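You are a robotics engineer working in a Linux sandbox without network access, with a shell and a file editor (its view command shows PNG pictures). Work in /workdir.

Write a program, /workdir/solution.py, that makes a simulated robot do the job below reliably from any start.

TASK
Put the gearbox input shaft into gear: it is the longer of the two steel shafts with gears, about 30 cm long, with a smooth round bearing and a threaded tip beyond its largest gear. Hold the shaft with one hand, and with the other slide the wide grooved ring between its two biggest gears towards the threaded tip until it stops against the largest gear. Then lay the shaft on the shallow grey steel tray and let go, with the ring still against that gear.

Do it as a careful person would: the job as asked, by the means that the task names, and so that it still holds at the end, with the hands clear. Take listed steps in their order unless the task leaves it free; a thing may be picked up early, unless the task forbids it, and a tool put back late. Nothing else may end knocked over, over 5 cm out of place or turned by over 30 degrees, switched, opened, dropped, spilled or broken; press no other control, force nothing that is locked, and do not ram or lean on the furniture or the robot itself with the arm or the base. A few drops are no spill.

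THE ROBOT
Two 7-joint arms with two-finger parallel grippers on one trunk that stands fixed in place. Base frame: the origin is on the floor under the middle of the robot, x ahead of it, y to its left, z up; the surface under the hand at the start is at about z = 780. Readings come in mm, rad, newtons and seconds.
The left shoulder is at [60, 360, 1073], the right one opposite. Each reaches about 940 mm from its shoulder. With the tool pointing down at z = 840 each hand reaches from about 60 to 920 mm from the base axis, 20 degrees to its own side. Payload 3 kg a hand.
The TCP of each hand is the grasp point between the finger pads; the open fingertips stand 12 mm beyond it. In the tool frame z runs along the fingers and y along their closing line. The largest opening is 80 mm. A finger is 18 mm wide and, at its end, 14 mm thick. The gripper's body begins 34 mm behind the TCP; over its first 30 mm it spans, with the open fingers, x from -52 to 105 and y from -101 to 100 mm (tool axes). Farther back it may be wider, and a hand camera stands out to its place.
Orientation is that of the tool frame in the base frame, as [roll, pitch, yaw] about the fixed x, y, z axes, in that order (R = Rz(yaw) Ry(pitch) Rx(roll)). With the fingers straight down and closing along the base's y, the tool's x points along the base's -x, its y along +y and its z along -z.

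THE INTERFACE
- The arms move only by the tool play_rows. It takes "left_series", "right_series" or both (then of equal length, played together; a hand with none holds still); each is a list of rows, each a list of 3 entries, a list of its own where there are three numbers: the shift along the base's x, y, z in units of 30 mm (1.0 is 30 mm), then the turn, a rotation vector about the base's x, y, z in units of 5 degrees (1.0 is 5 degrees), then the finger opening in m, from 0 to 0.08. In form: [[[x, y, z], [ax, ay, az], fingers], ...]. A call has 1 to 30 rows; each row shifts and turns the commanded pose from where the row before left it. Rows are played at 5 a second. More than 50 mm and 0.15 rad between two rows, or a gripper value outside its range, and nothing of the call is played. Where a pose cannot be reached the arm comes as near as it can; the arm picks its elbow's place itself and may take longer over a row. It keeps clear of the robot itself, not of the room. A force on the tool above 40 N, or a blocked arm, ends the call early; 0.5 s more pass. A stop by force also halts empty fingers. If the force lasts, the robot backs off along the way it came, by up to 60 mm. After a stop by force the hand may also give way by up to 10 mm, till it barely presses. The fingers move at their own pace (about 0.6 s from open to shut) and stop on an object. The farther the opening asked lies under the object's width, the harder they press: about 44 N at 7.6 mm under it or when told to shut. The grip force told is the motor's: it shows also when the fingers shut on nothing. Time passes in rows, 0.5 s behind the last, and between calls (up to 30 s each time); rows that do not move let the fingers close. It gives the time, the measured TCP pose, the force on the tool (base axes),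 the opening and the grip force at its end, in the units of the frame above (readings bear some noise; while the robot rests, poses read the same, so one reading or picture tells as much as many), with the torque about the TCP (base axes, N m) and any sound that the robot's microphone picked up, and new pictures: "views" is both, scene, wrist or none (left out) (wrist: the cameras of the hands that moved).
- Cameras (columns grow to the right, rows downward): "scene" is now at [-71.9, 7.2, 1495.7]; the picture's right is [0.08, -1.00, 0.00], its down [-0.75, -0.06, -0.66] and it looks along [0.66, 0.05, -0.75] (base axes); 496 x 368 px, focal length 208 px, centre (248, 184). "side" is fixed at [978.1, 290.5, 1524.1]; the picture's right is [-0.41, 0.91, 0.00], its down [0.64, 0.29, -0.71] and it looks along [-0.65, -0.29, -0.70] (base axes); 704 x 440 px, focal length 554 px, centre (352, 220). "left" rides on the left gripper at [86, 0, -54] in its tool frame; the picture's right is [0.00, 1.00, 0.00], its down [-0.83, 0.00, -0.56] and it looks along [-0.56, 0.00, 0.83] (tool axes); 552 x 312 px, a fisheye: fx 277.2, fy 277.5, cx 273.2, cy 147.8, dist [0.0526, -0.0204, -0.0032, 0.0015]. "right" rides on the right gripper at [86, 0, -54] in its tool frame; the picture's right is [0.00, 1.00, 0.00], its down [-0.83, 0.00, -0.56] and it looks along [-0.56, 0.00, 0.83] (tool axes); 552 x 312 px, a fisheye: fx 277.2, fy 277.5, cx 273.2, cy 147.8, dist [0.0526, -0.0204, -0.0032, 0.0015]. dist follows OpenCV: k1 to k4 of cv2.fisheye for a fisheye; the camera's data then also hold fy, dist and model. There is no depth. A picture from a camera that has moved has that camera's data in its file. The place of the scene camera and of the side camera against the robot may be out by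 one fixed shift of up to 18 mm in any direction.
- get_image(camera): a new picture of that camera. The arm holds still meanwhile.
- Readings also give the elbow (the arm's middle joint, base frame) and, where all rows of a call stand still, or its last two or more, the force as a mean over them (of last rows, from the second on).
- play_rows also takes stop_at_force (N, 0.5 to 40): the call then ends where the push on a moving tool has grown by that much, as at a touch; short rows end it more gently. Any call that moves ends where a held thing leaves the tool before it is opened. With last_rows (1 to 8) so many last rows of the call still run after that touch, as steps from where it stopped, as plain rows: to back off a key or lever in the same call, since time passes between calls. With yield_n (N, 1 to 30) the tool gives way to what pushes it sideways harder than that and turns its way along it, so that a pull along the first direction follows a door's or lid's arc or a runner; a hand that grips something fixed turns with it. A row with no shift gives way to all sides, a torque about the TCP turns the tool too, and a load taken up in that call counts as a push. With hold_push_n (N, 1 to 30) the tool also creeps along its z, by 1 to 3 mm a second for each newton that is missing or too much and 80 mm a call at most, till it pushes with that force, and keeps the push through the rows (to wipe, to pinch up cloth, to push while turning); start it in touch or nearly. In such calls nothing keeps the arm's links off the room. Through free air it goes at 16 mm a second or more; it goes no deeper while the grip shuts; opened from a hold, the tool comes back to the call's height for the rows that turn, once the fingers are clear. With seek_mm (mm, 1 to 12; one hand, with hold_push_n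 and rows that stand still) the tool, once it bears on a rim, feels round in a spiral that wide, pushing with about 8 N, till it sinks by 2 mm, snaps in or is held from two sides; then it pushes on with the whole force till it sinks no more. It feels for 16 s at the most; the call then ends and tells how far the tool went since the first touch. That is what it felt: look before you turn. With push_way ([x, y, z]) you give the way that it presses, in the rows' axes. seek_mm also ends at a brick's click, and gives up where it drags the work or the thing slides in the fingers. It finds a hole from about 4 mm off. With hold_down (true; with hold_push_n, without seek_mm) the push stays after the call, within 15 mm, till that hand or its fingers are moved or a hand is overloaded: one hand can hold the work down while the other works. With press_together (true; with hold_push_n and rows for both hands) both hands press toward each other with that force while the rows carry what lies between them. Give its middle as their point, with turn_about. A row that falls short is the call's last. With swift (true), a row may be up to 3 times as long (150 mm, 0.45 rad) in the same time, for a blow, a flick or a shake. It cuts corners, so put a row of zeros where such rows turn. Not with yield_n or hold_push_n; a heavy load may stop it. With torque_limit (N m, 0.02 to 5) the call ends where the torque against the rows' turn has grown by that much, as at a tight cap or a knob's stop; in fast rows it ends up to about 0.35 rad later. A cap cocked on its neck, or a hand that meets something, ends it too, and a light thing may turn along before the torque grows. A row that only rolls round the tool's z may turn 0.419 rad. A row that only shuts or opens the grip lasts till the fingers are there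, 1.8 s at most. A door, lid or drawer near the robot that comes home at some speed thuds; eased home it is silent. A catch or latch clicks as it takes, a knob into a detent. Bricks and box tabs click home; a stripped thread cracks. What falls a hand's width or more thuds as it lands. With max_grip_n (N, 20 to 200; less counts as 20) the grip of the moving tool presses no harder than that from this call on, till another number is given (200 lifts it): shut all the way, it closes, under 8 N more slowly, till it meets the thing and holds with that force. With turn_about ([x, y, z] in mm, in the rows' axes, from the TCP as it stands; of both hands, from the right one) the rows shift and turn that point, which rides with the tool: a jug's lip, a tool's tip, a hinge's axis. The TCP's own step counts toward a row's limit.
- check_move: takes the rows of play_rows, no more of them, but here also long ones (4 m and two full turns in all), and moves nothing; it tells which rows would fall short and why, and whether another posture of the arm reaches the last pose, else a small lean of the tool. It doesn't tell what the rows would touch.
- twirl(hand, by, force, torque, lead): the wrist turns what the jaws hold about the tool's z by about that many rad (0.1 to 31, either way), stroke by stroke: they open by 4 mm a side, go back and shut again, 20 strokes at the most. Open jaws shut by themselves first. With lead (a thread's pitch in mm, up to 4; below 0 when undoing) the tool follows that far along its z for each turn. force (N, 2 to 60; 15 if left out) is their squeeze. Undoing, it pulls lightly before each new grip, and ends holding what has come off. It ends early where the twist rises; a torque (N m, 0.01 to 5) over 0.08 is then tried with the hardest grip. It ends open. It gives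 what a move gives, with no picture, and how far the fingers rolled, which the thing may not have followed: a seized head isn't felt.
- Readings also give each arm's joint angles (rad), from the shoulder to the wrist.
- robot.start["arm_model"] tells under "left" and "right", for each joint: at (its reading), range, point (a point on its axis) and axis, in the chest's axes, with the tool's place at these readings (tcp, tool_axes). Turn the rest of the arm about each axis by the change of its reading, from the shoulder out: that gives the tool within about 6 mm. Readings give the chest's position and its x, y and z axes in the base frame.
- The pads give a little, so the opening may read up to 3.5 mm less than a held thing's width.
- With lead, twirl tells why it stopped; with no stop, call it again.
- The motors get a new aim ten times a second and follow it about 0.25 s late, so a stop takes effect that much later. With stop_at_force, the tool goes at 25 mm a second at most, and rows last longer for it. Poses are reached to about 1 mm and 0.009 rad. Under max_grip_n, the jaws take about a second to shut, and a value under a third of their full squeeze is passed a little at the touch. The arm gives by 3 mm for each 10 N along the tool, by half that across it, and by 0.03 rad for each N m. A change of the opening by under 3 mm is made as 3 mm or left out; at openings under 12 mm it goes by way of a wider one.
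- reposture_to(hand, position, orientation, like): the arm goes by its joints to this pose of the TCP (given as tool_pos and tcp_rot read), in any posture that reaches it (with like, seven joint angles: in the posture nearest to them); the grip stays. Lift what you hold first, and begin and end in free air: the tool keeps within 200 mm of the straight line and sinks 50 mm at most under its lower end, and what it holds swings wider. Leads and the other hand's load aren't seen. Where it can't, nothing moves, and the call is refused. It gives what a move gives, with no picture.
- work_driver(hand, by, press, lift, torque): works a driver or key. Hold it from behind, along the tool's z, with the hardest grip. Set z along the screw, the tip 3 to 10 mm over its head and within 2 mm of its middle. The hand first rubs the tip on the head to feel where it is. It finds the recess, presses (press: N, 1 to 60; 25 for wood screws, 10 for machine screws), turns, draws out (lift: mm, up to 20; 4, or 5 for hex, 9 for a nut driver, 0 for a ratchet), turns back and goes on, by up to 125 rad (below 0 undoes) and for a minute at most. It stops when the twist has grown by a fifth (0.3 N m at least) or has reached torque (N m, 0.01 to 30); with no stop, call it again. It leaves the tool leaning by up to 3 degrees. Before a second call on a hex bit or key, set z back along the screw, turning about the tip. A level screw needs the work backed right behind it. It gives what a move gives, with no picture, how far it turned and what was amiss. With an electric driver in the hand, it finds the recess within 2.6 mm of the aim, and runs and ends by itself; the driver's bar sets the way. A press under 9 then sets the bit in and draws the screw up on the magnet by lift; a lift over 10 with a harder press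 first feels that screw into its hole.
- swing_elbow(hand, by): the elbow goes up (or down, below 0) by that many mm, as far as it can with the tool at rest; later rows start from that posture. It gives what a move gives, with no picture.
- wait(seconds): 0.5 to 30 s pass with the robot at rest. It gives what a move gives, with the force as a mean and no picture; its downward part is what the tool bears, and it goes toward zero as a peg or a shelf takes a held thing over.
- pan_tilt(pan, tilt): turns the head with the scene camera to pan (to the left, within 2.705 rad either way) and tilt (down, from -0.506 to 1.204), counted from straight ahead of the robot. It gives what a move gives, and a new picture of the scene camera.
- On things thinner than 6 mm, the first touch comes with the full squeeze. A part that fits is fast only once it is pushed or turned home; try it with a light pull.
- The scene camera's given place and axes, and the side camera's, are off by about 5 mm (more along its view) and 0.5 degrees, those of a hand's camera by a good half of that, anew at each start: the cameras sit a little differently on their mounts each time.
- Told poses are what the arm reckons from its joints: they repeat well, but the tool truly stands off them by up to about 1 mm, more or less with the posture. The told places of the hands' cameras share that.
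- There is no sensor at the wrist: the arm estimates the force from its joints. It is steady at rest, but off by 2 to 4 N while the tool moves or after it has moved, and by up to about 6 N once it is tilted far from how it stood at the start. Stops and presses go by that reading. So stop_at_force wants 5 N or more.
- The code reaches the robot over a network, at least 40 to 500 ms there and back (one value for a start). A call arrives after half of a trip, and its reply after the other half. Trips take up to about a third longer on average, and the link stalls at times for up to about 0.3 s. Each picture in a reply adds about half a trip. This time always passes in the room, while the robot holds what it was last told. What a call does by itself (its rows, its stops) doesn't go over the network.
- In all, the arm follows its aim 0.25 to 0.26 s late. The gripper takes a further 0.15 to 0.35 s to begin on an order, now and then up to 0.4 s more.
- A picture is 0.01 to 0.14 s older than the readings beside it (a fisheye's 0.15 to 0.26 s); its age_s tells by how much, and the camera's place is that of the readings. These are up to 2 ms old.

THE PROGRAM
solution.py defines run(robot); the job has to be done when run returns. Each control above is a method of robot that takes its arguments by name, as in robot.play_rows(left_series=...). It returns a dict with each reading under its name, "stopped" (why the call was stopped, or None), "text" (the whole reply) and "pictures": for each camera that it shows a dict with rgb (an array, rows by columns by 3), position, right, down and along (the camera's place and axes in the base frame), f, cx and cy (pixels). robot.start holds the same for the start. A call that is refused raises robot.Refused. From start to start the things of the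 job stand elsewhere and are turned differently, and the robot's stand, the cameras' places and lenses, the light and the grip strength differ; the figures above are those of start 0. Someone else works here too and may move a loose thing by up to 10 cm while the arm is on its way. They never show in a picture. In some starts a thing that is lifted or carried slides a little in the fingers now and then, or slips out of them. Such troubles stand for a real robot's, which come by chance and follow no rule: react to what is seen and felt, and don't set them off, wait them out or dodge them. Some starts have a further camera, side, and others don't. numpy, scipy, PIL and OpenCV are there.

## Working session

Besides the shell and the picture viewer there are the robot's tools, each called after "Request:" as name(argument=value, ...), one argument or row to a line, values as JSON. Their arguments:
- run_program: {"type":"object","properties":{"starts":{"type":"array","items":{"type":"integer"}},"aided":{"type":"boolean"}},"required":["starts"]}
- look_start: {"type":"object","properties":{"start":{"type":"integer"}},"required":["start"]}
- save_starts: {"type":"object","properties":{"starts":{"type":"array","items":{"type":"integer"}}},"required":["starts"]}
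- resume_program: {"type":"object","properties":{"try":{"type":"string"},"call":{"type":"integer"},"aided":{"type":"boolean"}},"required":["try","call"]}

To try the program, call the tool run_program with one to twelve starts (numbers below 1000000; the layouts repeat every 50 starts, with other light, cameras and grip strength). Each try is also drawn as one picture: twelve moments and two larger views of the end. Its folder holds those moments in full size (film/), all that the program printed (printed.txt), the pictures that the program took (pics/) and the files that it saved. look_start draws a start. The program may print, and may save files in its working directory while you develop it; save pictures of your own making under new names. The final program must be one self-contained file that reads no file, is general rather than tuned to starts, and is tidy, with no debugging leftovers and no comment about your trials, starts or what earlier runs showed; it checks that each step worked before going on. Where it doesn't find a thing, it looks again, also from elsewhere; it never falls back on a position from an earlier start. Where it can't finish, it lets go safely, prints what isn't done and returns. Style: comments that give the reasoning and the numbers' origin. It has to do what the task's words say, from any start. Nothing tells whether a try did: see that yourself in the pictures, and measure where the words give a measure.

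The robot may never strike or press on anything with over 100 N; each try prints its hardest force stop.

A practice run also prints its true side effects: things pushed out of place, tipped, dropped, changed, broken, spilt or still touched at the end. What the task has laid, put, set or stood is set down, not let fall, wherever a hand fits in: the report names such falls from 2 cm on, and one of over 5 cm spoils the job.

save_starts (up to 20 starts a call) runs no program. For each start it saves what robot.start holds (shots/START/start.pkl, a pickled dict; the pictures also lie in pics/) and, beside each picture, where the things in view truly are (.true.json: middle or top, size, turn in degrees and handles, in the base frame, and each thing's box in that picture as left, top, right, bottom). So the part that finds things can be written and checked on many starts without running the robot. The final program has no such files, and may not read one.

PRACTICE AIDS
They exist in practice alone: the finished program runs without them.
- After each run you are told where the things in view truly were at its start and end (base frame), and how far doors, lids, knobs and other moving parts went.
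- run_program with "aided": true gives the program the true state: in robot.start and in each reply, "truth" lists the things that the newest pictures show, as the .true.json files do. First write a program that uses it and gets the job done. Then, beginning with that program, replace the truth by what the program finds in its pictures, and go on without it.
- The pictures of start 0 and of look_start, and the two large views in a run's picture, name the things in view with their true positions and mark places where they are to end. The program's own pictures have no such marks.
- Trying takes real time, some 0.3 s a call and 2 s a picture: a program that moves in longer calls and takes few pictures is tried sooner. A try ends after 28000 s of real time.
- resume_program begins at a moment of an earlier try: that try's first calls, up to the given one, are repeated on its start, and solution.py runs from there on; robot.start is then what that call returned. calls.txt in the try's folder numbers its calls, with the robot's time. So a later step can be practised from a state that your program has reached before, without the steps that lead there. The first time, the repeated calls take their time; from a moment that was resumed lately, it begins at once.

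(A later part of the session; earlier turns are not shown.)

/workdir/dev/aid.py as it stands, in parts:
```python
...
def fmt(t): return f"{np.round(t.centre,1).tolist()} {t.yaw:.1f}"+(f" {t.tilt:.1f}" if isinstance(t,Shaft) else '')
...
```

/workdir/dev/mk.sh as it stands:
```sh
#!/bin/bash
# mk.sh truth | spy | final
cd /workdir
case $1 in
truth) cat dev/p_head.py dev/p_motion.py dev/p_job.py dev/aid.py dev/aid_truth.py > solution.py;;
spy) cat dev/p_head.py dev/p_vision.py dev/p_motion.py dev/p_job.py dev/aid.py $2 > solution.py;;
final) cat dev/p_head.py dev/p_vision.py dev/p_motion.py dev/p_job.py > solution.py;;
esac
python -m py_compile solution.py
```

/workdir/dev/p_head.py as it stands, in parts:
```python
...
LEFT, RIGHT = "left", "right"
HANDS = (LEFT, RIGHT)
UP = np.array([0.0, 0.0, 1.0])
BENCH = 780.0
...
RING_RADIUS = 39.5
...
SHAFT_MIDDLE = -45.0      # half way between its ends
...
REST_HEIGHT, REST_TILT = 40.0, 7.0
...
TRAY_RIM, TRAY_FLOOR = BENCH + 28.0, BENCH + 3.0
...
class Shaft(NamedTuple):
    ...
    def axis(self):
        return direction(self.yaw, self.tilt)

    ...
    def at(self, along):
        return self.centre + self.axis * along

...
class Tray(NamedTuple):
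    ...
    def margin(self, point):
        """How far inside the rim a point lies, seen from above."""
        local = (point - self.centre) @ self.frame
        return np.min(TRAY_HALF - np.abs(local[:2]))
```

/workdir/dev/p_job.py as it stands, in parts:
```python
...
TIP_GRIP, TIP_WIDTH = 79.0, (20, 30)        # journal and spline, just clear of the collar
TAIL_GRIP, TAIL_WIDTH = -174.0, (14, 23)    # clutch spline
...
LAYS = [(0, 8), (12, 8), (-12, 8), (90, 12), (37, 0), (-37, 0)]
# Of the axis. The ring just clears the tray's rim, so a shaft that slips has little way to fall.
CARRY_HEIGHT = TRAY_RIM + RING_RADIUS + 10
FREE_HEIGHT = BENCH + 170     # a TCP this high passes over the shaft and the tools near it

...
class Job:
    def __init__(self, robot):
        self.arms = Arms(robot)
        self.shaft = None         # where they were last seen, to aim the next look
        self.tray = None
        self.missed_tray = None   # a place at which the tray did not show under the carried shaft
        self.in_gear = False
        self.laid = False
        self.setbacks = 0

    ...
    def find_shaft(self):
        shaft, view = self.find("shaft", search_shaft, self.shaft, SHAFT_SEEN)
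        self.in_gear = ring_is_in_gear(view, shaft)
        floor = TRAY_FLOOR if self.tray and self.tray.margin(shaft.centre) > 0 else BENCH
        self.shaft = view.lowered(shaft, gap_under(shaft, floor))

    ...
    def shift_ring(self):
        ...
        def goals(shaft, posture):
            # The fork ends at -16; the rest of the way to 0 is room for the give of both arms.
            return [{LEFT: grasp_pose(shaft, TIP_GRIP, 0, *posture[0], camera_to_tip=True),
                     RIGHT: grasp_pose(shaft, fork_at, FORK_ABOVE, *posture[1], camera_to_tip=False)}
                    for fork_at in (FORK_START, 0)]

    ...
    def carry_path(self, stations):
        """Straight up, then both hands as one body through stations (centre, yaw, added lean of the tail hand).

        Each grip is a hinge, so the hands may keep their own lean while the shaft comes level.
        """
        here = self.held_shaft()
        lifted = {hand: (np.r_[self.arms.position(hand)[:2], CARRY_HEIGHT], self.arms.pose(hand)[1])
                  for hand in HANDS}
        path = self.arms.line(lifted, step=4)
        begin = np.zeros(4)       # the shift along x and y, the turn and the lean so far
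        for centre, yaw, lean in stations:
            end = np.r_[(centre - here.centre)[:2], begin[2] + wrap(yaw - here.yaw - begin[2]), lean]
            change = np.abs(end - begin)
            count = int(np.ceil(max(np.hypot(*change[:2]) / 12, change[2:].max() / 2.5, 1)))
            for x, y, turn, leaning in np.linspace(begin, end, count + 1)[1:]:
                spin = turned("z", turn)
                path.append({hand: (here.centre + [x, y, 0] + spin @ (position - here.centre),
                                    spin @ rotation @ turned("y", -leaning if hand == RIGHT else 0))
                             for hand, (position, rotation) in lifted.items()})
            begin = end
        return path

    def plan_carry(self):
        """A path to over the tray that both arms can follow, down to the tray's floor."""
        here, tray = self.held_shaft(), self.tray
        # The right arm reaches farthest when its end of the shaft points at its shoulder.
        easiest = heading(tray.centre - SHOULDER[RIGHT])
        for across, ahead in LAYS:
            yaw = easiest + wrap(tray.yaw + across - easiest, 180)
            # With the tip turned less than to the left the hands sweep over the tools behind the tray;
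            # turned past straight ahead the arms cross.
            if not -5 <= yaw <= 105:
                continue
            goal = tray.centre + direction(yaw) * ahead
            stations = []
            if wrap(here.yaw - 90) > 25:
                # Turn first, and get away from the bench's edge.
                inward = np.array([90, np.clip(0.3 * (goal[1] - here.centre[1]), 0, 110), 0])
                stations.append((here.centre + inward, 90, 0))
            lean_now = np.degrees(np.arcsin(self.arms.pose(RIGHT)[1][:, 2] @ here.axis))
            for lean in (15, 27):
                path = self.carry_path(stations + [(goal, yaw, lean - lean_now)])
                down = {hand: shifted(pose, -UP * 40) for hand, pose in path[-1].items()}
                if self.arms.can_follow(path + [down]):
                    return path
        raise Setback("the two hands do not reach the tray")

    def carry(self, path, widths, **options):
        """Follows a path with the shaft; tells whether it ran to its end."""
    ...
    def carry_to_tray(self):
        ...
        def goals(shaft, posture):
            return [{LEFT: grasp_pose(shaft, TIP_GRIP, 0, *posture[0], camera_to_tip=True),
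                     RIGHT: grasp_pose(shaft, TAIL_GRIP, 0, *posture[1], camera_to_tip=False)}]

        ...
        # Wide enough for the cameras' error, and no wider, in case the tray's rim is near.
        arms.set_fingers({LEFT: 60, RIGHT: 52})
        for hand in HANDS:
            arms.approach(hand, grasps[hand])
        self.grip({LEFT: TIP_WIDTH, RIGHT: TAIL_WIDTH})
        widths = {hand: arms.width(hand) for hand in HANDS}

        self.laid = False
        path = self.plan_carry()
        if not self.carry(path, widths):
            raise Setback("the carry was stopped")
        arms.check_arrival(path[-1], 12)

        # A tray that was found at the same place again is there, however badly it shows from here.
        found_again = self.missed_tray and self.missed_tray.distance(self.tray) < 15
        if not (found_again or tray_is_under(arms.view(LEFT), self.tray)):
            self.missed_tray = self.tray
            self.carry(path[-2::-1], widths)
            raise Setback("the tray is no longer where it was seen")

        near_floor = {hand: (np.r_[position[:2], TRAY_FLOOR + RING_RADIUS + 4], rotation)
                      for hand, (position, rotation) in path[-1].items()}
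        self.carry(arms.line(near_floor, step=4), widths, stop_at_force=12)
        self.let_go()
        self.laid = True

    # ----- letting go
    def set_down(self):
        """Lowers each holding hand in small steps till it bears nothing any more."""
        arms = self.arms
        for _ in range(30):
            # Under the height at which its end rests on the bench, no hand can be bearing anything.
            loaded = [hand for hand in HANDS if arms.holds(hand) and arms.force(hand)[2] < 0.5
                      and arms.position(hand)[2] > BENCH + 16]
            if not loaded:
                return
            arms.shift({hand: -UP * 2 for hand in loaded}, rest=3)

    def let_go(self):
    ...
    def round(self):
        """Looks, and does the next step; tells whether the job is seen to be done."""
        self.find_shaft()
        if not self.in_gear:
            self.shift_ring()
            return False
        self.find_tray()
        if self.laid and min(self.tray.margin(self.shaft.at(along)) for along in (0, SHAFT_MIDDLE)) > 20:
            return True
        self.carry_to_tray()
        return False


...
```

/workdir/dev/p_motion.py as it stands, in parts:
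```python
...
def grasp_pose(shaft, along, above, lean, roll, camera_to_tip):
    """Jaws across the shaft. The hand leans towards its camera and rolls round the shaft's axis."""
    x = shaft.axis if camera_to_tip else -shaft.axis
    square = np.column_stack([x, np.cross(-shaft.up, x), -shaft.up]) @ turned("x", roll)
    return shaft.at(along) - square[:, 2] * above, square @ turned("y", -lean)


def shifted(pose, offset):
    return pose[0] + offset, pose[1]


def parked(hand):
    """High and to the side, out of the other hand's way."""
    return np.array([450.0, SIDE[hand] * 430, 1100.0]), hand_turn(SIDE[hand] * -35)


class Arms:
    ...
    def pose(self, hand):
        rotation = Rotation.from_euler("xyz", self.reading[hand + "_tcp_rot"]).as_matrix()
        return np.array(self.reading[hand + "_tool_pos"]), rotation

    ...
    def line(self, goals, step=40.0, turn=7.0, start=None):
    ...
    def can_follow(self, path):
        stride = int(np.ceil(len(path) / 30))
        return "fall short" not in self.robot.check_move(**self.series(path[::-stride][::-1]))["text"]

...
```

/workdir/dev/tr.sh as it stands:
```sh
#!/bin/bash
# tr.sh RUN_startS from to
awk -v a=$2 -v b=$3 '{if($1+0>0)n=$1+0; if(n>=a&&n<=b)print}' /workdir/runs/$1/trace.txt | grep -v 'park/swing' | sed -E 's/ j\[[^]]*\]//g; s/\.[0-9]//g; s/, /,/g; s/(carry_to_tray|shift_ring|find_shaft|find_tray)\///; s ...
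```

View /workdir/runs/022_start66/film.png

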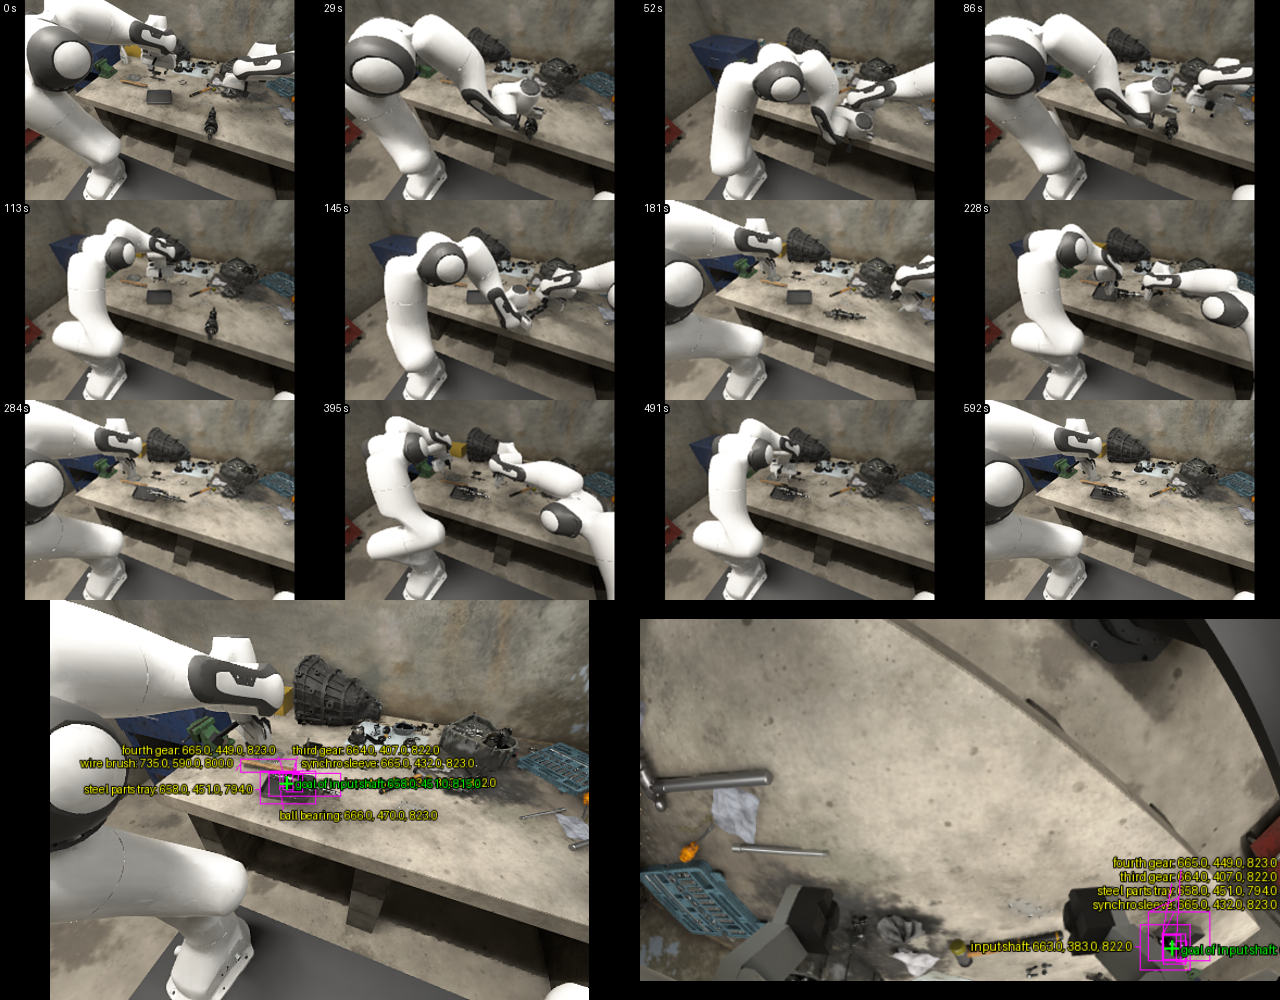

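```bash
cd /workdir; sed -i 's#s/\\.\[0-9\]//g;#s/([0-9]{3})\\.[0-9]/\\1/g;#' dev/tr.sh; cat dev/tr.sh | tail -1; cat > dev/sag.py <<'EOF'
import re,glob,sys,numpy as np,ast
for d in sorted(glob.glob('/workdir/runs/'+sys.argv[1])):
    try: L=open(d+'/trace.txt').read().split('\n')
    except: continue
    P={}; W={}; last=None; g=None
    for l in L:
        for h,p,F,w,f in re.findall(r' ([lr])(\[[^]]*\]) F(\[[^]]*\]) w([\d.]+)/([\d.]+)',l): P[h]=np.array(eval(p)); W[h]=(float(w),float(f),eval(F)[2])
        if 'grip/' in l and 'carry' in l: g=dict(P); g0=T
        m=re.search(r' T (\[[^]]*\]) (\[[^]]*\]) ([-\d.]+)',l)
        if not m: continue
        c,a,n=np.array(eval(m[1])),np.array(eval(m[2])),float(m[3]); T=c-a*n,a
        if W.get('l',(0,0))[1]>15 and W.get('r',(0,0))[1]>15:
            def rel(T,P): return [round(float((T[0]+T[1]*((P[h]-T[0])@T[1])-P[h])[2])) for h in 'lr']+[round(float((P[h]-T[0])@T[1])) for h in 'lr']
            o=f"{d[14:]:12} grip {W['l'][1]:.0f} load {W['l'][2]:.0f} {W['r'][2]:.0f} w {W['l'][0]} {W['r'][0]} at grasp {rel(g0,g)} now {rel(T,P)} ring z {T[0][2]:.0f}"
            if o!=last: print(l.split()[0],o)
            last=o
EOF
python dev/sag.py '0[12][0-9]_start*'
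```

```text
awk -v a=$2 -v b=$3 '{if($1+0>0)n=$1+0; if(n>=a&&n<=b)print}' /workdir/runs/$1/trace.txt | grep -v 'park/swing' | sed -E 's/ j\[[^]]*\]//g; s/([0-9]{3})\.[0-9]/\1/g; s/, /,/g; s/(carry_to_tray|shift_ring|find_shaft|find_tray)\///; s/\/follow//; s/; the commanded pose is now the measured one//' | cut -c1-${4:-200}
59 015_start3   grip 23 load -11 -9 w 26.2 18.1 at grasp [2, 2, 78, -173] now [0, 3, 78, -173] ring z 856
63 015_start9   grip 42 load -11 -10 w 26.5 18.0 at grasp [2, 3, 79, -174] now [1, 3, 79, -173] ring z 857
63 016_start1   grip 25 load -10 -8 w 26.7 18.1 at grasp [1, 2, 79, -174] now [-1, -1, 79, -175] ring z 854
62 016_start11  grip 41 load -11 -8 w 26.2 18.0 at grasp [1, 2, 79, -174] now [-4, -2, 77, -173] ring z 852
64 016_start12  grip 42 load -9 -8 w 26.2 18.1 at grasp [2, 3, 79, -174] now [-5, 3, 78, -174] ring z 852
60 016_start24  grip 27 load -12 -7 w 26.2 18.1 at grasp [1, 2, 79, -174] now [-1, 1, 78, -173] ring z 855
61 016_start32  grip 42 load -9 -8 w 26.3 18.0 at grasp [2, 3, 78, -174] now [-4, -4, 78, -174] ring z 852
61 016_start38  grip 40 load -11 -8 w 26.4 18.0 at grasp [2, 2, 80, -174] now [-1, 2, 78, -173] ring z 855
75 016_start6   grip 40 load -9 -8 w 26.2 18.0 at grasp [1, 2, 79, -173] now [-6, 1, 75, -172] ring z 851
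66 018_start20  grip 34 load -10 -8 w 26.3 18.1 at grasp [-1, 0, 79, -174] now [-2, 0, 78, -174] ring z 856
68 018_start30  grip 29 load -11 -8 w 26.4 18.0 at grasp [0, 0, 78, -173] now [-2, 0, 78, -172] ring z 856
68 018_start31  grip 37 load -13 -9 w 26.2 17.7 at grasp [0, 1, 79, -174] now [-2, -5, 79, -174] ring z 854
71 020_start52  grip 38 load -10 -5 w 26.2 18.1 at grasp [0, 0, 78, -174] now [-1, 1, 78, -173] ring z 858
112 020_start54  grip 22 load -11 -8 w 26.3 18.2 at grasp [0, 0, 80, -174] now [-2, -3, 79, -175] ring z 855
69 020_start55  grip 29 load -12 -7 w 26.2 18.1 at grasp [0, 0, 79, -174] now [-2, -2, 78, -172] ring z 855
113 020_start57  grip 41 load -8 -9 w 26.1 18.0 at grasp [0, 0, 79, -174] now [-1, -3, 80, -173] ring z 856
72 020_start58  grip 28 load -11 -5 w 26.3 18.1 at grasp [0, 0, 79, -174] now [-4, -1, 77, -175] ring z 854
70 020_start60  grip 31 load -11 -7 w 26.3 18.1 at grasp [-1, -1, 79, -174] now [-3, -1, 77, -174] ring z 855
70 020_start63  grip 24 load -11 -7 w 26.2 18.2 at grasp [-1, 0, 79, -174] now [-7, -2, 78, -173] ring z 852
70 020_start64  grip 38 load -11 -7 w 26.2 18.0 at grasp [0, 0, 78, -174] now [0, 0, 79, -173] ring z 857
77 021_start50  grip 42 load -9 -9 w 26.1 18.2 at grasp [-2, -2, 80, -172] now [-11, -1, 79, -172] ring z 849
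77 021_start51  grip 41 load -10 -11 w 26.2 18.1 at grasp [-1, -2, 79, -174] now [-3, -3, 80, -173] ring z 854
78 021_start53  grip 40 load -10 -8 w 26.2 18.0 at grasp [-2, -2, 82, -171] now [-4, -2, 80, -174] ring z 854
77 021_start56  grip 43 load -10 -9 w 26.2 18.0 at grasp [-2, -1, 82, -171] now [-4, 0, 82, -173] ring z 855
121 022_start59  grip 29 load -11 -6 w 26.4 18.1 at grasp [1, -1, 77, -178] now [0, -3, 77, -178] ring z 856
107 022_start61  grip 28 load -9 -8 w 26.2 18.1 at grasp [-1, -3, 78, -175] now [-2, -10, 79, -174] ring z 853
117 022_start62  grip 21 load -10 -8 w 26.4 18.0 at grasp [1, -1, 81, -174] now [0, -1, 79, -173] ring z 857
111 022_start65  grip 24 load -11 -9 w 26.4 18.0 at grasp [0, -4, 78, -173] now [-1, -3, 79, -174] ring z 856
120 022_start66  grip 31 load -12 -6 w 26.1 17.9 at grasp [1, -4, 78, -175] now [-13, -4, 77, -176] ring z 846
119 022_start67  grip 25 load -10 -6 w 26.4 18.0 at grasp [1, -4, 78, -175] now [1, -5, 77, -175] ring z 856
116 022_start68  grip 26 load -11 -9 w 26.1 17.9 at grasp [-1, -2, 78, -175] now [-2, -2, 78, -176] ring z 855
120 022_start69  grip 43 load -10 -10 w 26.2 18.1 at grasp [0, -4, 78, -176] now [0, -4, 77, -176] ring z 855
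```

```bash
cd /workdir/dev; python - <<'EOF'
j=open('p_job.py').read()
def rep(a,b):
    global j
    assert a in j, a
    j=j.replace(a,b)
rep('''# Of the axis. The ring just clears the tray's rim, so a shaft that slips has little way to fall.
CARRY_HEIGHT = TRAY_RIM + RING_RADIUS + 10
''','''CARRY_DEPTH = 3.0         # of the TCP under the axis; at the tail the fingertips then just clear the bench
# A shaft may slide down in the jaws as far as the fingertips' corners, 15 mm under the TCP. The ring
# then still clears the tray's rim, and a shaft that slips out falls by less than 50 mm. The tail goes
# lower than the tip, much as it lies.
CARRY_HEIGHTS = {LEFT: TRAY_RIM + RING_RADIUS + 15 + 7, RIGHT: TRAY_RIM + RING_RADIUS + 15 - 15}
LAID_HEIGHTS = dict.fromkeys(HANDS, TRAY_FLOOR + RING_RADIUS - CARRY_DEPTH)
''')
rep('''        floor = TRAY_FLOOR if''','''        if abs(shaft.tilt - REST_TILT) < 2:
            shaft = shaft._replace(tilt=REST_TILT)
        floor = TRAY_FLOOR if''')
rep('''        lifted = {hand: (np.r_[self.arms.position(hand)[:2], CARRY_HEIGHT], self.arms.pose(hand)[1])
                  for hand in HANDS}
''','''        lifted = at_heights({hand: self.arms.pose(hand) for hand in HANDS}, CARRY_HEIGHTS)
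''')
rep('''        Each grip is a hinge, so the hands may keep their own lean while the shaft comes level.
''','''        Each grip is a hinge, so the hands' lean need not follow the shaft's tilt.
''')
rep('''                down = {hand: shifted(pose, -UP * 40) for hand, pose in path[-1].items()}
                if self.arms.can_follow(path + [down]):
''','''                if self.arms.can_follow(path + [at_heights(path[-1], LAID_HEIGHTS)]):
''')
rep('''grasp_pose(shaft, TIP_GRIP, 0, *posture[0], camera_to_tip=True),
                     RIGHT: grasp_pose(shaft, TAIL_GRIP, 0, *posture[1]''','''grasp_pose(shaft, TIP_GRIP, -CARRY_DEPTH, *posture[0], camera_to_tip=True),
                     RIGHT: grasp_pose(shaft, TAIL_GRIP, -CARRY_DEPTH, *posture[1]''')
rep('''        self.laid = False
        path = self.plan_carry()''','''        path = self.plan_carry()''')
rep('''        near_floor = {hand: (np.r_[position[:2], TRAY_FLOOR + RING_RADIUS + 4], rotation)
                      for hand, (position, rotation) in path[-1].items()}
        self.carry(arms.line(near_floor, step=4), widths, stop_at_force=12)
        self.let_go()
        self.laid = True
''','''        near_floor = {hand: shifted(pose, UP * 4) for hand, pose in at_heights(path[-1], LAID_HEIGHTS).items()}
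        self.carry(arms.line(near_floor, step=4), widths, stop_at_force=12)
        self.let_go()
''')
rep('''        if self.laid and min(self.tray.margin(self.shaft.at(along)) for along in (0, SHAFT_MIDDLE)) > 20:
            return True
        self.carry_to_tray()
        return False
''','''        on_tray = min(self.tray.margin(self.shaft.at(along)) for along in (0, SHAFT_MIDDLE)) > 20
        if on_tray and self.laid:
            return True
        self.laid = on_tray       # a shaft that slipped onto the tray gets one try at being laid squarely
        self.carry_to_tray()
        self.laid = True
        return False
''')
rep('for _ in range(30):\n            # Under','for _ in range(40):\n            # Under')
rep("arms.position(hand)[2] > BENCH + 16]","arms.position(hand)[2] > BENCH + 15]")
open('p_job.py','w').write(j)
m=open('p_motion.py').read()
m=m.replace('''def parked(hand):''','''def at_heights(goals, heights):
    return {hand: (np.r_[position[:2], heights[hand]], rotation) for hand, (position, rotation) in goals.items()}


def parked(hand):''')
open('p_motion.py','w').write(m)
EOF
cat > reachmap.py <<'EOF'

_plan=Job.plan_carry
def plan(s):
    n=[0]; cf=s.arms.can_follow
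    def count(p): n[0]+=1; return cf(p)
    s.arms.can_follow=count
    print('shaft',fmt(s.shaft))
    for x in (430,530,630,730,800,850):
        row=''
        for y in (60,160,260,360,440):
            for yaw in (0,45,90,135):
                s.tray=Tray(np.array([x,y,TRAY_RIM]),yaw); n[0]=0
                try: _plan(s); row+=str(n[0])
                except Setback: row+='X'
            row+=' '
        print(x,row)
    s.let_go(); raise KeyboardInterrupt
Job.plan_carry=plan
_r2=run
def run(robot):
    try: _r2(robot)
    except KeyboardInterrupt: pass
EOF
./mk.sh spy dev/reachmap.py
```

```text
(no output)
```

Request:
run_program(
  starts=[50],
  aided=true,
)

```text
start 50: the program ran to its end; ended at 182 s after 481 calls; force stops 0; side effects: none; picture: runs/023_start50/film.png
truly, at the start (base frame, mm): input shaft middle [490.0, -153.0, 815.0], turned -90.0 degrees; synchro sleeve middle [446.0, -152.0, 820.0], slid to 0.0 (shut -5.0, open 5.0); steel parts tray middle [521.0, 307.0, 794.0], turned -79.0 degrees; fourth gear middle [424.0, -152.0, 823.0], turned to 0.5 degrees (shut 0.0, open 360.0); ball bearing middle [404.0, -152.0, 826.0], turned -90.0 degrees; third gear middle [466.0, -153.0, 818.0], turned to 0.2 degrees (shut 0.0, open 360.0); spacer collar middle [392.0, -151.0, 827.0], turned -90.0 degrees; flange bolt middle [853.0, 134.0, 786.0], turned 5.0 degrees; flange bolt middle [891.0, 167.0, 786.0], turned -30.0 degrees; flange bolt middle [887.0, 110.0, 786.0], turned 70.0 degrees; flange bolt middle [918.0, 144.0, 786.0], turned 20.0 degrees; soft-faced mallet middle [807.0, -49.0, 795.0], turned -131.0 degrees; long shift fork middle [871.0, 376.0, 807.0], turned -4.0 degrees; wire brush middle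 [685.0, 540.0, 800.0], turned -86.0 degrees
truly, at the end (base frame, mm): input shaft middle [488.0, -158.0, 815.0], turned -91.0 degrees; synchro sleeve middle [439.0, -156.0, 820.0], slid to 5.0 (shut -5.0, open 5.0); steel parts tray middle [521.0, 307.0, 794.0], turned -79.0 degrees; spacer collar middle [390.0, -155.0, 826.0], turned -91.0 degrees; ball bearing middle [402.0, -155.0, 825.0], turned -91.0 degrees; fourth gear middle [422.0, -156.0, 822.0], turned to 1.8 degrees (shut 0.0, open 360.0); third gear middle [464.0, -157.0, 817.0], turned to -1.3 degrees (shut 0.0, open 360.0); swarf chip middle [672.0, -140.0, 783.0], turned -51.0 degrees; swarf chip middle [672.0, -115.0, 783.0], turned -42.0 degrees; swarf chip middle [696.0, -142.0, 783.0], turned 20.0 degrees; swarf chip middle [671.0, -87.0, 783.0], turned -50.0 degrees; swarf chip middle [700.0, -110.0, 783.0], turned 87.0 degrees; swarf chip middle [700.0, -80.0, 783.0], turned 8.0 degrees; swarf chip middle [670.0, -56.0, 783.0], turned 0.0 degrees; swarf chip middle [695.0, -59.0, 783.0], turned 19.0 degrees; soft-faced mallet middle [807.0, -49.0, 795.0], turned -131.0 degrees
truly, parts that move: synchro sleeve slides from -5 (shut) to 5 (open) mm: 0 at the start, 0 to 5 on the way, 5 at the end; fourth gear turns from 0 (shut) to 360 (open) degrees: 0.5 at the start, 0.3 to 2.9 on the way, 1.8 at the end; third gear turns from 0 (shut) to 360 (open) degrees: 0.2 at the start, -1.3 to 0.2 on the way, -1.3 at the end
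shaft [443.6, -156.2, 820.7] 178.3 7.0
430 1111 1111 1111 3111 4111 
530 1111 1111 1111 1111 3111 
630 1111 1111 1111 1111 6121 
730 5111 5111 1111 4151 82102 
800 5713 571X X35X XXXX XXXX 
850 XXXX XXXX XXXX XXXX XXXX
```

```bash
cd /workdir/dev; (cat inject.py; echo "KINDS=['tray','tray','preS','preC','postS','postS','postC']; FRAC=(0.55,1.0); SEED=0") > inj_cfg.py; ./mk.sh spy dev/inj_cfg.py
```

```text
(no output)
```

Request:
run_program(
  starts=[66,61,70,71,72,73,74,75],
  aided=true,
)

```text
start 66: the program ran to its end; ended at 229 s after 118 calls; force stops 0; side effects: none; picture: runs/024_start66/film.png
truly, at the start (base frame, mm): input shaft middle [540.0, -103.0, 815.0], turned -90.0 degrees; synchro sleeve middle [496.0, -102.0, 820.0], slid to 0.0 (shut -5.0, open 5.0); steel parts tray middle [658.0, 314.0, 794.0], turned -69.0 degrees; third gear middle [516.0, -103.0, 818.0], turned to 0.2 degrees (shut 0.0, open 360.0); fourth gear middle [474.0, -102.0, 823.0], turned to 0.5 degrees (shut 0.0, open 360.0); ball bearing middle [454.0, -102.0, 826.0], turned -90.0 degrees; spacer collar middle [442.0, -101.0, 827.0], turned -90.0 degrees; soft-faced mallet middle [857.0, 1.0, 795.0], turned -131.0 degrees; dark oily rag middle [945.0, -225.0, 791.0], its own corners [[927.0, -207.0, 780.0], [907.0, -265.0, 799.0], [910.0, -270.0, 789.0], [1020.0, -200.0, 782.0]], 45% lying open
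truly, at the end (base frame, mm): input shaft middle [670.0, 272.0, 822.0], turned -170.0 degrees; synchro sleeve middle [662.0, 321.0, 823.0], slid to 5.0 (shut -5.0, open 5.0); steel parts tray middle [659.0, 312.0, 794.0], turned -69.0 degrees; spacer collar middle [654.0, 369.0, 823.0], turned -170.0 degrees; ball bearing middle [656.0, 358.0, 823.0], turned -170.0 degrees; fourth gear middle [659.0, 338.0, 823.0], turned to 1.8 degrees (shut 0.0, open 360.0); third gear middle [666.0, 296.0, 822.0], turned to -15.2 degrees (shut 0.0, open 360.0); wire brush middle [735.0, 590.0, 800.0], turned -86.0 degrees
truly, parts that move: synchro sleeve slides from -5 (shut) to 5 (open) mm: 0 at the start, 0 to 5 on the way, 5 at the end; third gear turns from 0 (shut) to 360 (open) degrees: 0.2 at the start, -15.2 to 1.7 on the way, -15.2 at the end; fourth gear turns from 0 (shut) to 360 (open) degrees: 0.5 at the start, 0.4 to 3.5 on the way, 1.8 at the end
fault {'kind': 'postS', 'f': 0.57, 'a': 1.65, 'r': 0.41}
Starting over: the right hand did not get to its place.
Done: the shaft lies on the tray with the ring against the largest gear.

start 61: the program ran to its end; ended at 228 s after 111 calls; force stops 0; side effects: none; picture: runs/024_start61/film.png
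truly, at the start (base frame, mm): input shaft middle [490.0, -203.0, 815.0], turned -90.0 degrees; synchro sleeve middle [446.0, -202.0, 820.0], slid to 0.0 (shut -5.0, open 5.0); steel parts tray middle [565.0, 160.0, 794.0], turned 47.0 degrees; third gear middle [466.0, -203.0, 818.0], turned to 0.2 degrees (shut 0.0, open 360.0); fourth gear middle [424.0, -202.0, 823.0], turned to 0.5 degrees (shut 0.0, open 360.0); ball bearing middle [404.0, -202.0, 826.0], turned -90.0 degrees; spacer collar middle [392.0, -201.0, 827.0], turned -90.0 degrees; flange bolt middle [853.0, 84.0, 786.0], turned 5.0 degrees
truly, at the end (base frame, mm): input shaft middle [542.0, 136.0, 822.0], turned 137.0 degrees; synchro sleeve middle [575.0, 172.0, 823.0], slid to 5.0 (shut -5.0, open 5.0); steel parts tray middle [565.0, 160.0, 794.0], turned 47.0 degrees; wire brush middle [685.0, 490.0, 800.0], turned -86.0 degrees; spacer collar middle [609.0, 208.0, 823.0], turned 137.0 degrees; ball bearing middle [601.0, 199.0, 823.0], turned 137.0 degrees; fourth gear middle [587.0, 184.0, 823.0], turned to 2.6 degrees (shut 0.0, open 360.0); third gear middle [558.0, 154.0, 822.0], turned to -0.8 degrees (shut 0.0, open 360.0)
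truly, parts that move: synchro sleeve slides from -5 (shut) to 5 (open) mm: 0 at the start, 0 to 5 on the way, 5 at the end; third gear turns from 0 (shut) to 360 (open) degrees: 0.2 at the start, -1.6 to 0.2 on the way, -0.8 at the end; fourth gear turns from 0 (shut) to 360 (open) degrees: 0.5 at the start, 0.1 to 3.2 on the way, 2.6 at the end
fault {'kind': 'postS', 'f': 0.74, 'a': 3.2, 'r': 0.96}
Starting over: the left hand closed to 0 mm, not on its place.
Done: the shaft lies on the tray with the ring against the largest gear.

start 70: the program ran to its end; ended at 226 s after 112 calls; force stops 0; side effects: none; picture: runs/024_start70/film.png
truly, at the start (base frame, mm): input shaft middle [540.0, -103.0, 815.0], turned -90.0 degrees; synchro sleeve middle [496.0, -103.0, 820.0], slid to 0.0 (shut -5.0, open 5.0); steel parts tray middle [697.0, 317.0, 794.0], turned -94.0 degrees; third gear middle [516.0, -103.0, 818.0], turned to 0.2 degrees (shut 0.0, open 360.0); fourth gear middle [474.0, -102.0, 823.0], turned to 0.5 degrees (shut 0.0, open 360.0); ball bearing middle [454.0, -102.0, 826.0], turned -90.0 degrees; spacer collar middle [442.0, -101.0, 827.0], turned -90.0 degrees; flange bolt middle [903.0, 184.0, 786.0], turned 5.0 degrees; flange bolt middle [941.0, 217.0, 786.0], turned -30.0 degrees; flange bolt middle [937.0, 159.0, 786.0], turned 70.0 degrees; wire brush middle [735.0, 590.0, 800.0], turned -86.0 degrees; soft-faced mallet middle [857.0, 1.0, 795.0], turned -131.0 degrees; flange bolt middle [969.0, 194.0, 786.0], turned 20.0 degrees
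truly, at the end (base frame, mm): input shaft middle [697.0, 280.0, 822.0], turned 177.0 degrees; synchro sleeve middle [700.0, 328.0, 823.0], slid to 5.0 (shut -5.0, open 5.0); steel parts tray middle [697.0, 317.0, 794.0], turned -94.0 degrees; spacer collar middle [703.0, 378.0, 823.0], turned 177.0 degrees; ball bearing middle [702.0, 366.0, 823.0], turned 177.0 degrees; fourth gear middle [701.0, 346.0, 823.0], turned to 1.9 degrees (shut 0.0, open 360.0); third gear middle [699.0, 304.0, 822.0], turned to -1.3 degrees (shut 0.0, open 360.0); wire brush middle [735.0, 590.0, 800.0], turned -86.0 degrees
truly, parts that move: synchro sleeve slides from -5 (shut) to 5 (open) mm: 0 at the start, 0 to 5 on the way, 5 at the end; third gear turns from 0 (shut) to 360 (open) degrees: 0.2 at the start, -1.3 to 0.2 on the way, -1.3 at the end; fourth gear turns from 0 (shut) to 360 (open) degrees: 0.5 at the start, 0.3 to 2.9 on the way, 1.9 at the end
fault {'kind': 'preS', 'f': 0.97, 'a': 1.28, 'r': 0.96}
Starting over: the shaft is no longer where it was seen.
Done: the shaft lies on the tray with the ring against the largest gear.

start 71: the program ran to its end; ended at 238 s after 114 calls; force stops 0; side effects: none; picture: runs/024_start71/film.png
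truly, at the start (base frame, mm): input shaft middle [540.0, -203.0, 815.0], turned -90.0 degrees; synchro sleeve middle [496.0, -202.0, 820.0], slid to 0.0 (shut -5.0, open 5.0); steel parts tray middle [701.0, 208.0, 794.0], turned 140.0 degrees; third gear middle [516.0, -203.0, 818.0], turned to 0.2 degrees (shut 0.0, open 360.0); fourth gear middle [474.0, -202.0, 823.0], turned to 0.5 degrees (shut 0.0, open 360.0); ball bearing middle [454.0, -202.0, 826.0], turned -90.0 degrees; spacer collar middle [442.0, -201.0, 827.0], turned -90.0 degrees; flange bolt middle [903.0, 84.0, 786.0], turned 5.0 degrees; wire brush middle [735.0, 490.0, 800.0], turned -86.0 degrees; flange bolt middle [941.0, 117.0, 786.0], turned -30.0 degrees; flange bolt middle [937.0, 60.0, 786.0], turned 70.0 degrees; long shift fork middle [921.0, 326.0, 807.0], turned -4.0 degrees; flange bolt middle [968.0, 94.0, 786.0], turned 20.0 degrees
truly, at the end (base frame, mm): input shaft middle [678.0, 189.0, 829.0], turned 140.0 degrees; synchro sleeve middle [710.0, 227.0, 827.0], slid to 5.0 (shut -5.0, open 5.0); steel parts tray middle [701.0, 208.0, 794.0], turned 140.0 degrees; wire brush middle [735.0, 490.0, 800.0], turned -86.0 degrees; third gear middle [694.0, 208.0, 828.0], turned to -1.4 degrees (shut 0.0, open 360.0); fourth gear middle [721.0, 240.0, 827.0], turned to 2.6 degrees (shut 0.0, open 360.0); ball bearing middle [735.0, 255.0, 826.0], turned 140.0 degrees; spacer collar middle [742.0, 264.0, 826.0], turned 140.0 degrees
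truly, parts that move: synchro sleeve slides from -5 (shut) to 5 (open) mm: 0 at the start, 0 to 5 on the way, 5 at the end; third gear turns from 0 (shut) to 360 (open) degrees: 0.2 at the start, -1.9 to 0.2 on the way, -1.4 at the end; fourth gear turns from 0 (shut) to 360 (open) degrees: 0.5 at the start, 0.3 to 2.8 on the way, 2.6 at the end
fault {'kind': 'postC', 'f': 0.74, 'a': 4.53, 'r': 0.36}
Starting over: the left hand did not get to its place.
Done: the shaft lies on the tray with the ring against the largest gear.

start 72: the program ran to its end; ended at 542 s after 303 calls; force stops 0; side effects: none; picture: runs/024_start72/film.png
truly, at the start (base frame, mm): input shaft middle [540.0, -203.0, 815.0], turned -90.0 degrees; synchro sleeve middle [496.0, -202.0, 820.0], slid to 0.0 (shut -5.0, open 5.0); steel parts tray middle [654.0, 195.0, 794.0], turned -78.0 degrees; ball bearing middle [454.0, -202.0, 826.0], turned -90.0 degrees; spacer collar middle [442.0, -201.0, 827.0], turned -90.0 degrees; fourth gear middle [474.0, -202.0, 823.0], turned to 0.5 degrees (shut 0.0, open 360.0); third gear middle [516.0, -203.0, 818.0], turned to 0.2 degrees (shut 0.0, open 360.0)
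truly, at the end (base frame, mm): input shaft middle [673.0, 153.0, 822.0], turned -170.0 degrees; synchro sleeve middle [665.0, 201.0, 823.0], slid to 5.0 (shut -5.0, open 5.0); steel parts tray middle [663.0, 188.0, 794.0], turned -80.0 degrees; spacer collar middle [657.0, 250.0, 823.0], turned -170.0 degrees; ball bearing middle [659.0, 238.0, 823.0], turned -170.0 degrees; fourth gear middle [662.0, 218.0, 823.0], turned to 2.5 degrees (shut 0.0, open 360.0); wire brush middle [735.0, 490.0, 800.0], turned -86.0 degrees; third gear middle [669.0, 177.0, 822.0], turned to -0.5 degrees (shut 0.0, open 360.0)
truly, parts that move: synchro sleeve slides from -5 (shut) to 5 (open) mm: 0 at the start, 0 to 5 on the way, 5 at the end; fourth gear turns from 0 (shut) to 360 (open) degrees: 0.5 at the start, 0.4 to 3.2 on the way, 2.5 at the end; third gear turns from 0 (shut) to 360 (open) degrees: 0.2 at the start, -5.4 to 1.8 on the way, -0.5 at the end
fault {'kind': 'tray', 'f': 0.91, 'a': 0.3, 'r': 0.25}
Starting over: the shaft slipped from the right hand.
Starting over: the left hand did not get to its place.
Starting over: the left hand did not get to its place.
Starting over: the left hand did not get to its place.
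Starting over: the right hand closed to 0 mm, not on its place.
Starting over: the left hand did not get to its place.
Starting over: the left hand did not get to its place.
Starting over: the shaft slipped from the left hand.
Done: the shaft lies on the tray with the ring against the largest gear.

start 73: the program ran to its end; ended at 233 s after 115 calls; force stops 0; side effects: none; picture: runs/024_start73/film.png
truly, at the start (base frame, mm): input shaft middle [540.0, -203.0, 815.0], turned -90.0 degrees; synchro sleeve middle [496.0, -202.0, 820.0], slid to 0.0 (shut -5.0, open 5.0); steel parts tray middle [615.0, 194.0, 794.0], turned -21.0 degrees; spacer collar middle [442.0, -201.0, 827.0], turned -90.0 degrees; ball bearing middle [454.0, -202.0, 826.0], turned -90.0 degrees; fourth gear middle [474.0, -202.0, 823.0], turned to 0.5 degrees (shut 0.0, open 360.0); third gear middle [516.0, -203.0, 818.0], turned to 0.2 degrees (shut 0.0, open 360.0)
truly, at the end (base frame, mm): input shaft middle [607.0, 165.0, 828.0], turned 159.0 degrees; synchro sleeve middle [624.0, 211.0, 825.0], slid to 5.0 (shut -5.0, open 5.0); steel parts tray middle [615.0, 194.0, 794.0], turned -21.0 degrees; spacer collar middle [641.0, 257.0, 822.0], turned 159.0 degrees; ball bearing middle [637.0, 246.0, 823.0], turned 159.0 degrees; fourth gear middle [630.0, 227.0, 824.0], turned to 1.8 degrees (shut 0.0, open 360.0); third gear middle [615.0, 188.0, 826.0], turned to -0.5 degrees (shut 0.0, open 360.0); wire brush middle [735.0, 490.0, 800.0], turned -86.0 degrees
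truly, parts that move: synchro sleeve slides from -5 (shut) to 5 (open) mm: 0 at the start, 0 to 5 on the way, 5 at the end; fourth gear turns from 0 (shut) to 360 (open) degrees: 0.5 at the start, 0.5 to 2.4 on the way, 1.8 at the end; third gear turns from 0 (shut) to 360 (open) degrees: 0.2 at the start, -0.5 to 0.3 on the way, -0.5 at the end
fault {'kind': 'preC', 'f': 0.71, 'a': 2.38, 'r': 0.45}
Starting over: the shaft is no longer where it was seen.
Done: the shaft lies on the tray with the ring against the largest gear.

start 74: the program ran to its end; ended at 214 s after 110 calls; force stops 0; side effects: none; picture: runs/024_start74/film.png
truly, at the start (base frame, mm): input shaft middle [540.0, -103.0, 815.0], turned -90.0 degrees; synchro sleeve middle [496.0, -103.0, 820.0], slid to 0.0 (shut -5.0, open 5.0); steel parts tray middle [598.0, 191.0, 794.0], turned 106.0 degrees; spacer collar middle [442.0, -101.0, 827.0], turned -90.0 degrees; ball bearing middle [454.0, -102.0, 826.0], turned -90.0 degrees; fourth gear middle [474.0, -102.0, 823.0], turned to 0.5 degrees (shut 0.0, open 360.0); third gear middle [516.0, -103.0, 818.0], turned to 0.2 degrees (shut 0.0, open 360.0)
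truly, at the end (base frame, mm): input shaft middle [600.0, 151.0, 822.0], turned -175.0 degrees; synchro sleeve middle [596.0, 200.0, 823.0], slid to 5.0 (shut -5.0, open 5.0); steel parts tray middle [598.0, 191.0, 794.0], turned 106.0 degrees; spacer collar middle [592.0, 249.0, 823.0], turned -175.0 degrees; ball bearing middle [593.0, 237.0, 823.0], turned -175.0 degrees; fourth gear middle [595.0, 217.0, 823.0], turned to 1.9 degrees (shut 0.0, open 360.0); third gear middle [598.0, 175.0, 822.0], turned to -1.3 degrees (shut 0.0, open 360.0); wire brush middle [735.0, 590.0, 800.0], turned -86.0 degrees
truly, parts that move: synchro sleeve slides from -5 (shut) to 5 (open) mm: 0 at the start, 0 to 5 on the way, 5 at the end; fourth gear turns from 0 (shut) to 360 (open) degrees: 0.5 at the start, 0.5 to 3.1 on the way, 1.9 at the end; third gear turns from 0 (shut) to 360 (open) degrees: 0.2 at the start, -1.6 to 0.2 on the way, -1.3 at the end
fault {'kind': 'preC', 'f': 0.75, 'a': 3.45, 'r': 0.37}
Starting over: the shaft is no longer where it was seen.
Done: the shaft lies on the tray with the ring against the largest gear.

start 75: the program ran to its end; ended at 269 s after 115 calls; force stops 0; side effects: none; picture: runs/024_start75/film.png
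truly, at the start (base frame, mm): input shaft middle [540.0, -153.0, 815.0], turned -90.0 degrees; synchro sleeve middle [496.0, -153.0, 820.0], slid to 0.0 (shut -5.0, open 5.0); steel parts tray middle [564.0, 248.0, 794.0], turned -126.0 degrees; spacer collar middle [442.0, -151.0, 827.0], turned -90.0 degrees; ball bearing middle [454.0, -152.0, 826.0], turned -90.0 degrees; fourth gear middle [474.0, -152.0, 823.0], turned to 0.5 degrees (shut 0.0, open 360.0); third gear middle [516.0, -153.0, 818.0], turned to 0.2 degrees (shut 0.0, open 360.0)
truly, at the end (base frame, mm): input shaft middle [543.0, 218.0, 822.0], turned 145.0 degrees; synchro sleeve middle [571.0, 258.0, 823.0], slid to 5.0 (shut -5.0, open 5.0); steel parts tray middle [564.0, 248.0, 794.0], turned -126.0 degrees; spacer collar middle [600.0, 298.0, 823.0], turned 145.0 degrees; ball bearing middle [593.0, 289.0, 823.0], turned 145.0 degrees; fourth gear middle [581.0, 272.0, 823.0], turned to 2.2 degrees (shut 0.0, open 360.0); third gear middle [557.0, 238.0, 822.0], turned to -1.1 degrees (shut 0.0, open 360.0); wire brush middle [735.0, 540.0, 800.0], turned -86.0 degrees
truly, parts that move: synchro sleeve slides from -5 (shut) to 5 (open) mm: 0 at the start, 0 to 5 on the way, 5 at the end; fourth gear turns from 0 (shut) to 360 (open) degrees: 0.5 at the start, 0.4 to 2.7 on the way, 2.2 at the end; third gear turns from 0 (shut) to 360 (open) degrees: 0.2 at the start, -1.1 to 0.2 on the way, -1.1 at the end
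fault {'kind': 'postC', 'f': 0.77, 'a': 1.66, 'r': 0.66}
Starting over: the left hand did not get to its place.
Done: the shaft lies on the tray with the ring against the largest gear.
```

```bash
cd /workdir; grep -E 'approach|confirm|tray_is|stopped|grip/| T \[' runs/024_start72/trace.txt | sed -E 's/ j\[[^]]*\]//g; s/([0-9]{3})\.[0-9]/\1/g; s/, /,/g; s/(carry_to_tray|shift_ring|find_shaft|find_tray)\///; s/\/follow//; s/; the commanded pose is now the measured one//; s/stopped in row/STOP/; s/ \(the readings are.*//' | awk '/ T \[/{k=$0; sub(/^[0-9]+ [^ ]+ /,"",k); if(k==p)next; p=k} {print}' | cut -c1-190 | tail -n +8 | head -42
```

```text
   # confirm_shaft [490,-207,820] 177 7.0  ERR [4.0,-0.6,0.8] -0.0 0.1 from  ERR [3.6,-0.2,0.8] -0.0 0.1
70 approach t125 l[411,-204,827] F[1.3,0.4,2.8] w60.1/0.0
71 approach t129 r[662,-215,796] F[1.2,1.1,-0.2] w52.0/0.0
72 grip/set_fingers t131 l[411,-204,827] F[2.0,1.3,3.5] w26.5/34.2 r[663,-215,796] F[4.2,-0.1,0.0] w17.9/33.7
77 view T [700,219,853] [-0.19,0.98,0.09] 5.0 [654,195] -78.0
   # tray_is_under False
78 carry/carry t152 l[640,152,870] F[2.3,1.6,-11.0] w26.3/34.3 r[666,-93.7,849] F[1.9,-0.3,-0.2] w0.0/25.0 STOP 13 (right hand): the held thing left the tool
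89 find/look_at/view T [651,81.0,842] [-0.14,0.96,0.26] 5.0 [654,193] -78.0
   # confirm_shaft [652,73.2,824] 96.9 9.1  ERR [-7.1,-0.3,-14.4] -1.4 -5.9 from  ERR [-5.7,-1.6,-14.8] -1.4 -5.9
103 approach t193 l[644,153,844] F[-0.1,-0.1,8.4] w60.1/0.1 STOP 14 (left hand): the force on the tool changed by as much as was asked; the commanded pose now lies on the row's line,as far a
111 find/look_at/view T [650,81.0,842] [-0.13,0.96,0.26] 5.0 [654,193] -78.0
   # confirm_shaft [653,74.3,824] 96.7 9.1  ERR [-6.3,-2.7,-14.6] -1.0 -6.0 from  ERR [-4.7,-2.8,-15.1] -1.0 -6.0
123 approach t229 l[645,152,843] F[1.3,0.5,0.7] w60.1/0.1 STOP 14 (left hand): the force on the tool changed by as much as was asked; the commanded pose now lies on the row's line,as far alo
   # confirm_shaft [652,75.2,820] 97.1 7.0  ERR [-6.3,-1.4,-19.1] -0.7 -8.0 from  ERR [-6.3,-3.5,-19.1] -0.7 -8.0
143 approach t262 l[643,153,843] F[0.5,0.2,6.7] w60.1/0.1 STOP 13 (left hand): the force on the tool changed by as much as was asked; the commanded pose now lies on the row's line,as far alo
151 find/look_at/view T [650,81.0,842] [-0.14,0.95,0.26] 5.0 [654,193] -78.0
   # confirm_shaft [654,74.3,826] 96.9 9.6  ERR [-6.2,-3.3,-13.4] -1.4 -5.6 from  ERR [-4.9,-3.5,-13.7] -1.4 -5.6
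163 approach t297 l[644,152,840] F[2.0,-0.6,6.8] w60.1/0.0
164 approach t298 l[644,153,837] F[1.9,5.2,10.7] w60.1/0.1
165 approach t302 r[675,-95.0,794] F[1.2,0.2,0.5] w52.0/0.1
166 grip/set_fingers t305 l[641,154,837] F[-4.0,8.1,12.9] w21.1/33.6 r[677,-95.5,800] F[2.6,-2.3,6.7] w0.0/26.6
174 find/look_at/view T [658,77.0,841] [-0.17,0.95,0.26] 5.0 [662,189] -80.0
   # confirm_shaft [660,69.0,820] 98.9 7.0  ERR [-8.2,-0.7,-17.5] -1.2 -8.1 from  ERR [-7.2,-2.0,-17.8] -1.2 -8.1
186 approach t339 l[647,146,844] F[1.9,0.4,0.4] w59.8/0.1 STOP 12 (left hand): the force on the tool changed by as much as was asked; the commanded pose now lies on the row's line,as far alo
194 find/look_at/view T [658,77.0,841] [-0.18,0.95,0.26] 5.0 [662,189] -80.0
   # confirm_shaft [660,70.8,825] 99.7 9.2  ERR [-5.3,-1.2,-13.5] -1.0 -5.8 from  ERR [-3.8,-1.4,-13.9] -1.0 -5.8
206 approach t375 l[648,149,844] F[-0.4,1.3,4.1] w59.8/0.1 STOP 13 (left hand): the force on the tool changed by as much as was asked; the commanded pose now lies on the row's line,as far al
214 find/look_at/view T [658,77.0,841] [-0.17,0.95,0.26] 5.0 [662,189] -80.0
   # confirm_shaft [660,66.0,828] 99.0 10.8  ERR [-9.1,-0.7,-8.7] -1.2 -4.3 from  ERR [-4.9,-2.2,-9.8] -1.2 -4.3
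226 approach t410 l[648,143,843] F[0.5,0.3,4.9] w59.8/0.1
227 approach t411 l[649,143,842] F[1.0,1.7,8.6] w59.8/0.1
228 approach t415 r[687,-102,793] F[0.9,0.5,0.1] w52.0/0.2
229 grip/set_fingers t418 l[647,143,841] F[-0.9,1.2,9.8] w21.8/34.4 r[687,-102,795] F[1.7,0.5,0.4] w18.2/33.9
269 find/look_at/view T [663,197,823] [-0.19,0.98,0.01] 5.0 [663,188] -80.0
   # confirm_shaft [662,192,822] 100 -0.1  ERR [0.7,1.2,-0.4] -0.1 -0.6 from  ERR [0.6,0.7,-0.4] -0.1 -0.6
281 approach t499 l[646,270,818] F[1.6,0.4,-0.1] w60.1/0.0
282 approach t500 l[647,269,819] F[1.5,1.2,0.1] w60.1/0.1
283 approach t503 r[695,21.5,819] F[1.1,-0.2,0.0] w52.0/0.1
284 grip/set_fingers t506 l[648,269,819] F[0.8,1.0,0.5] w26.8/33.8 r[695,21.6,819] F[1.6,-0.2,-0.8] w17.9/34.2
287 view T [664,200,866] [-0.17,0.98,0.1] 5.0 [663,188] -80.0
   # tray_is_under True
300 find/look_at/view T [665,201,823] [-0.17,0.99,0.01] 5.0 [663,188] -80.0
```

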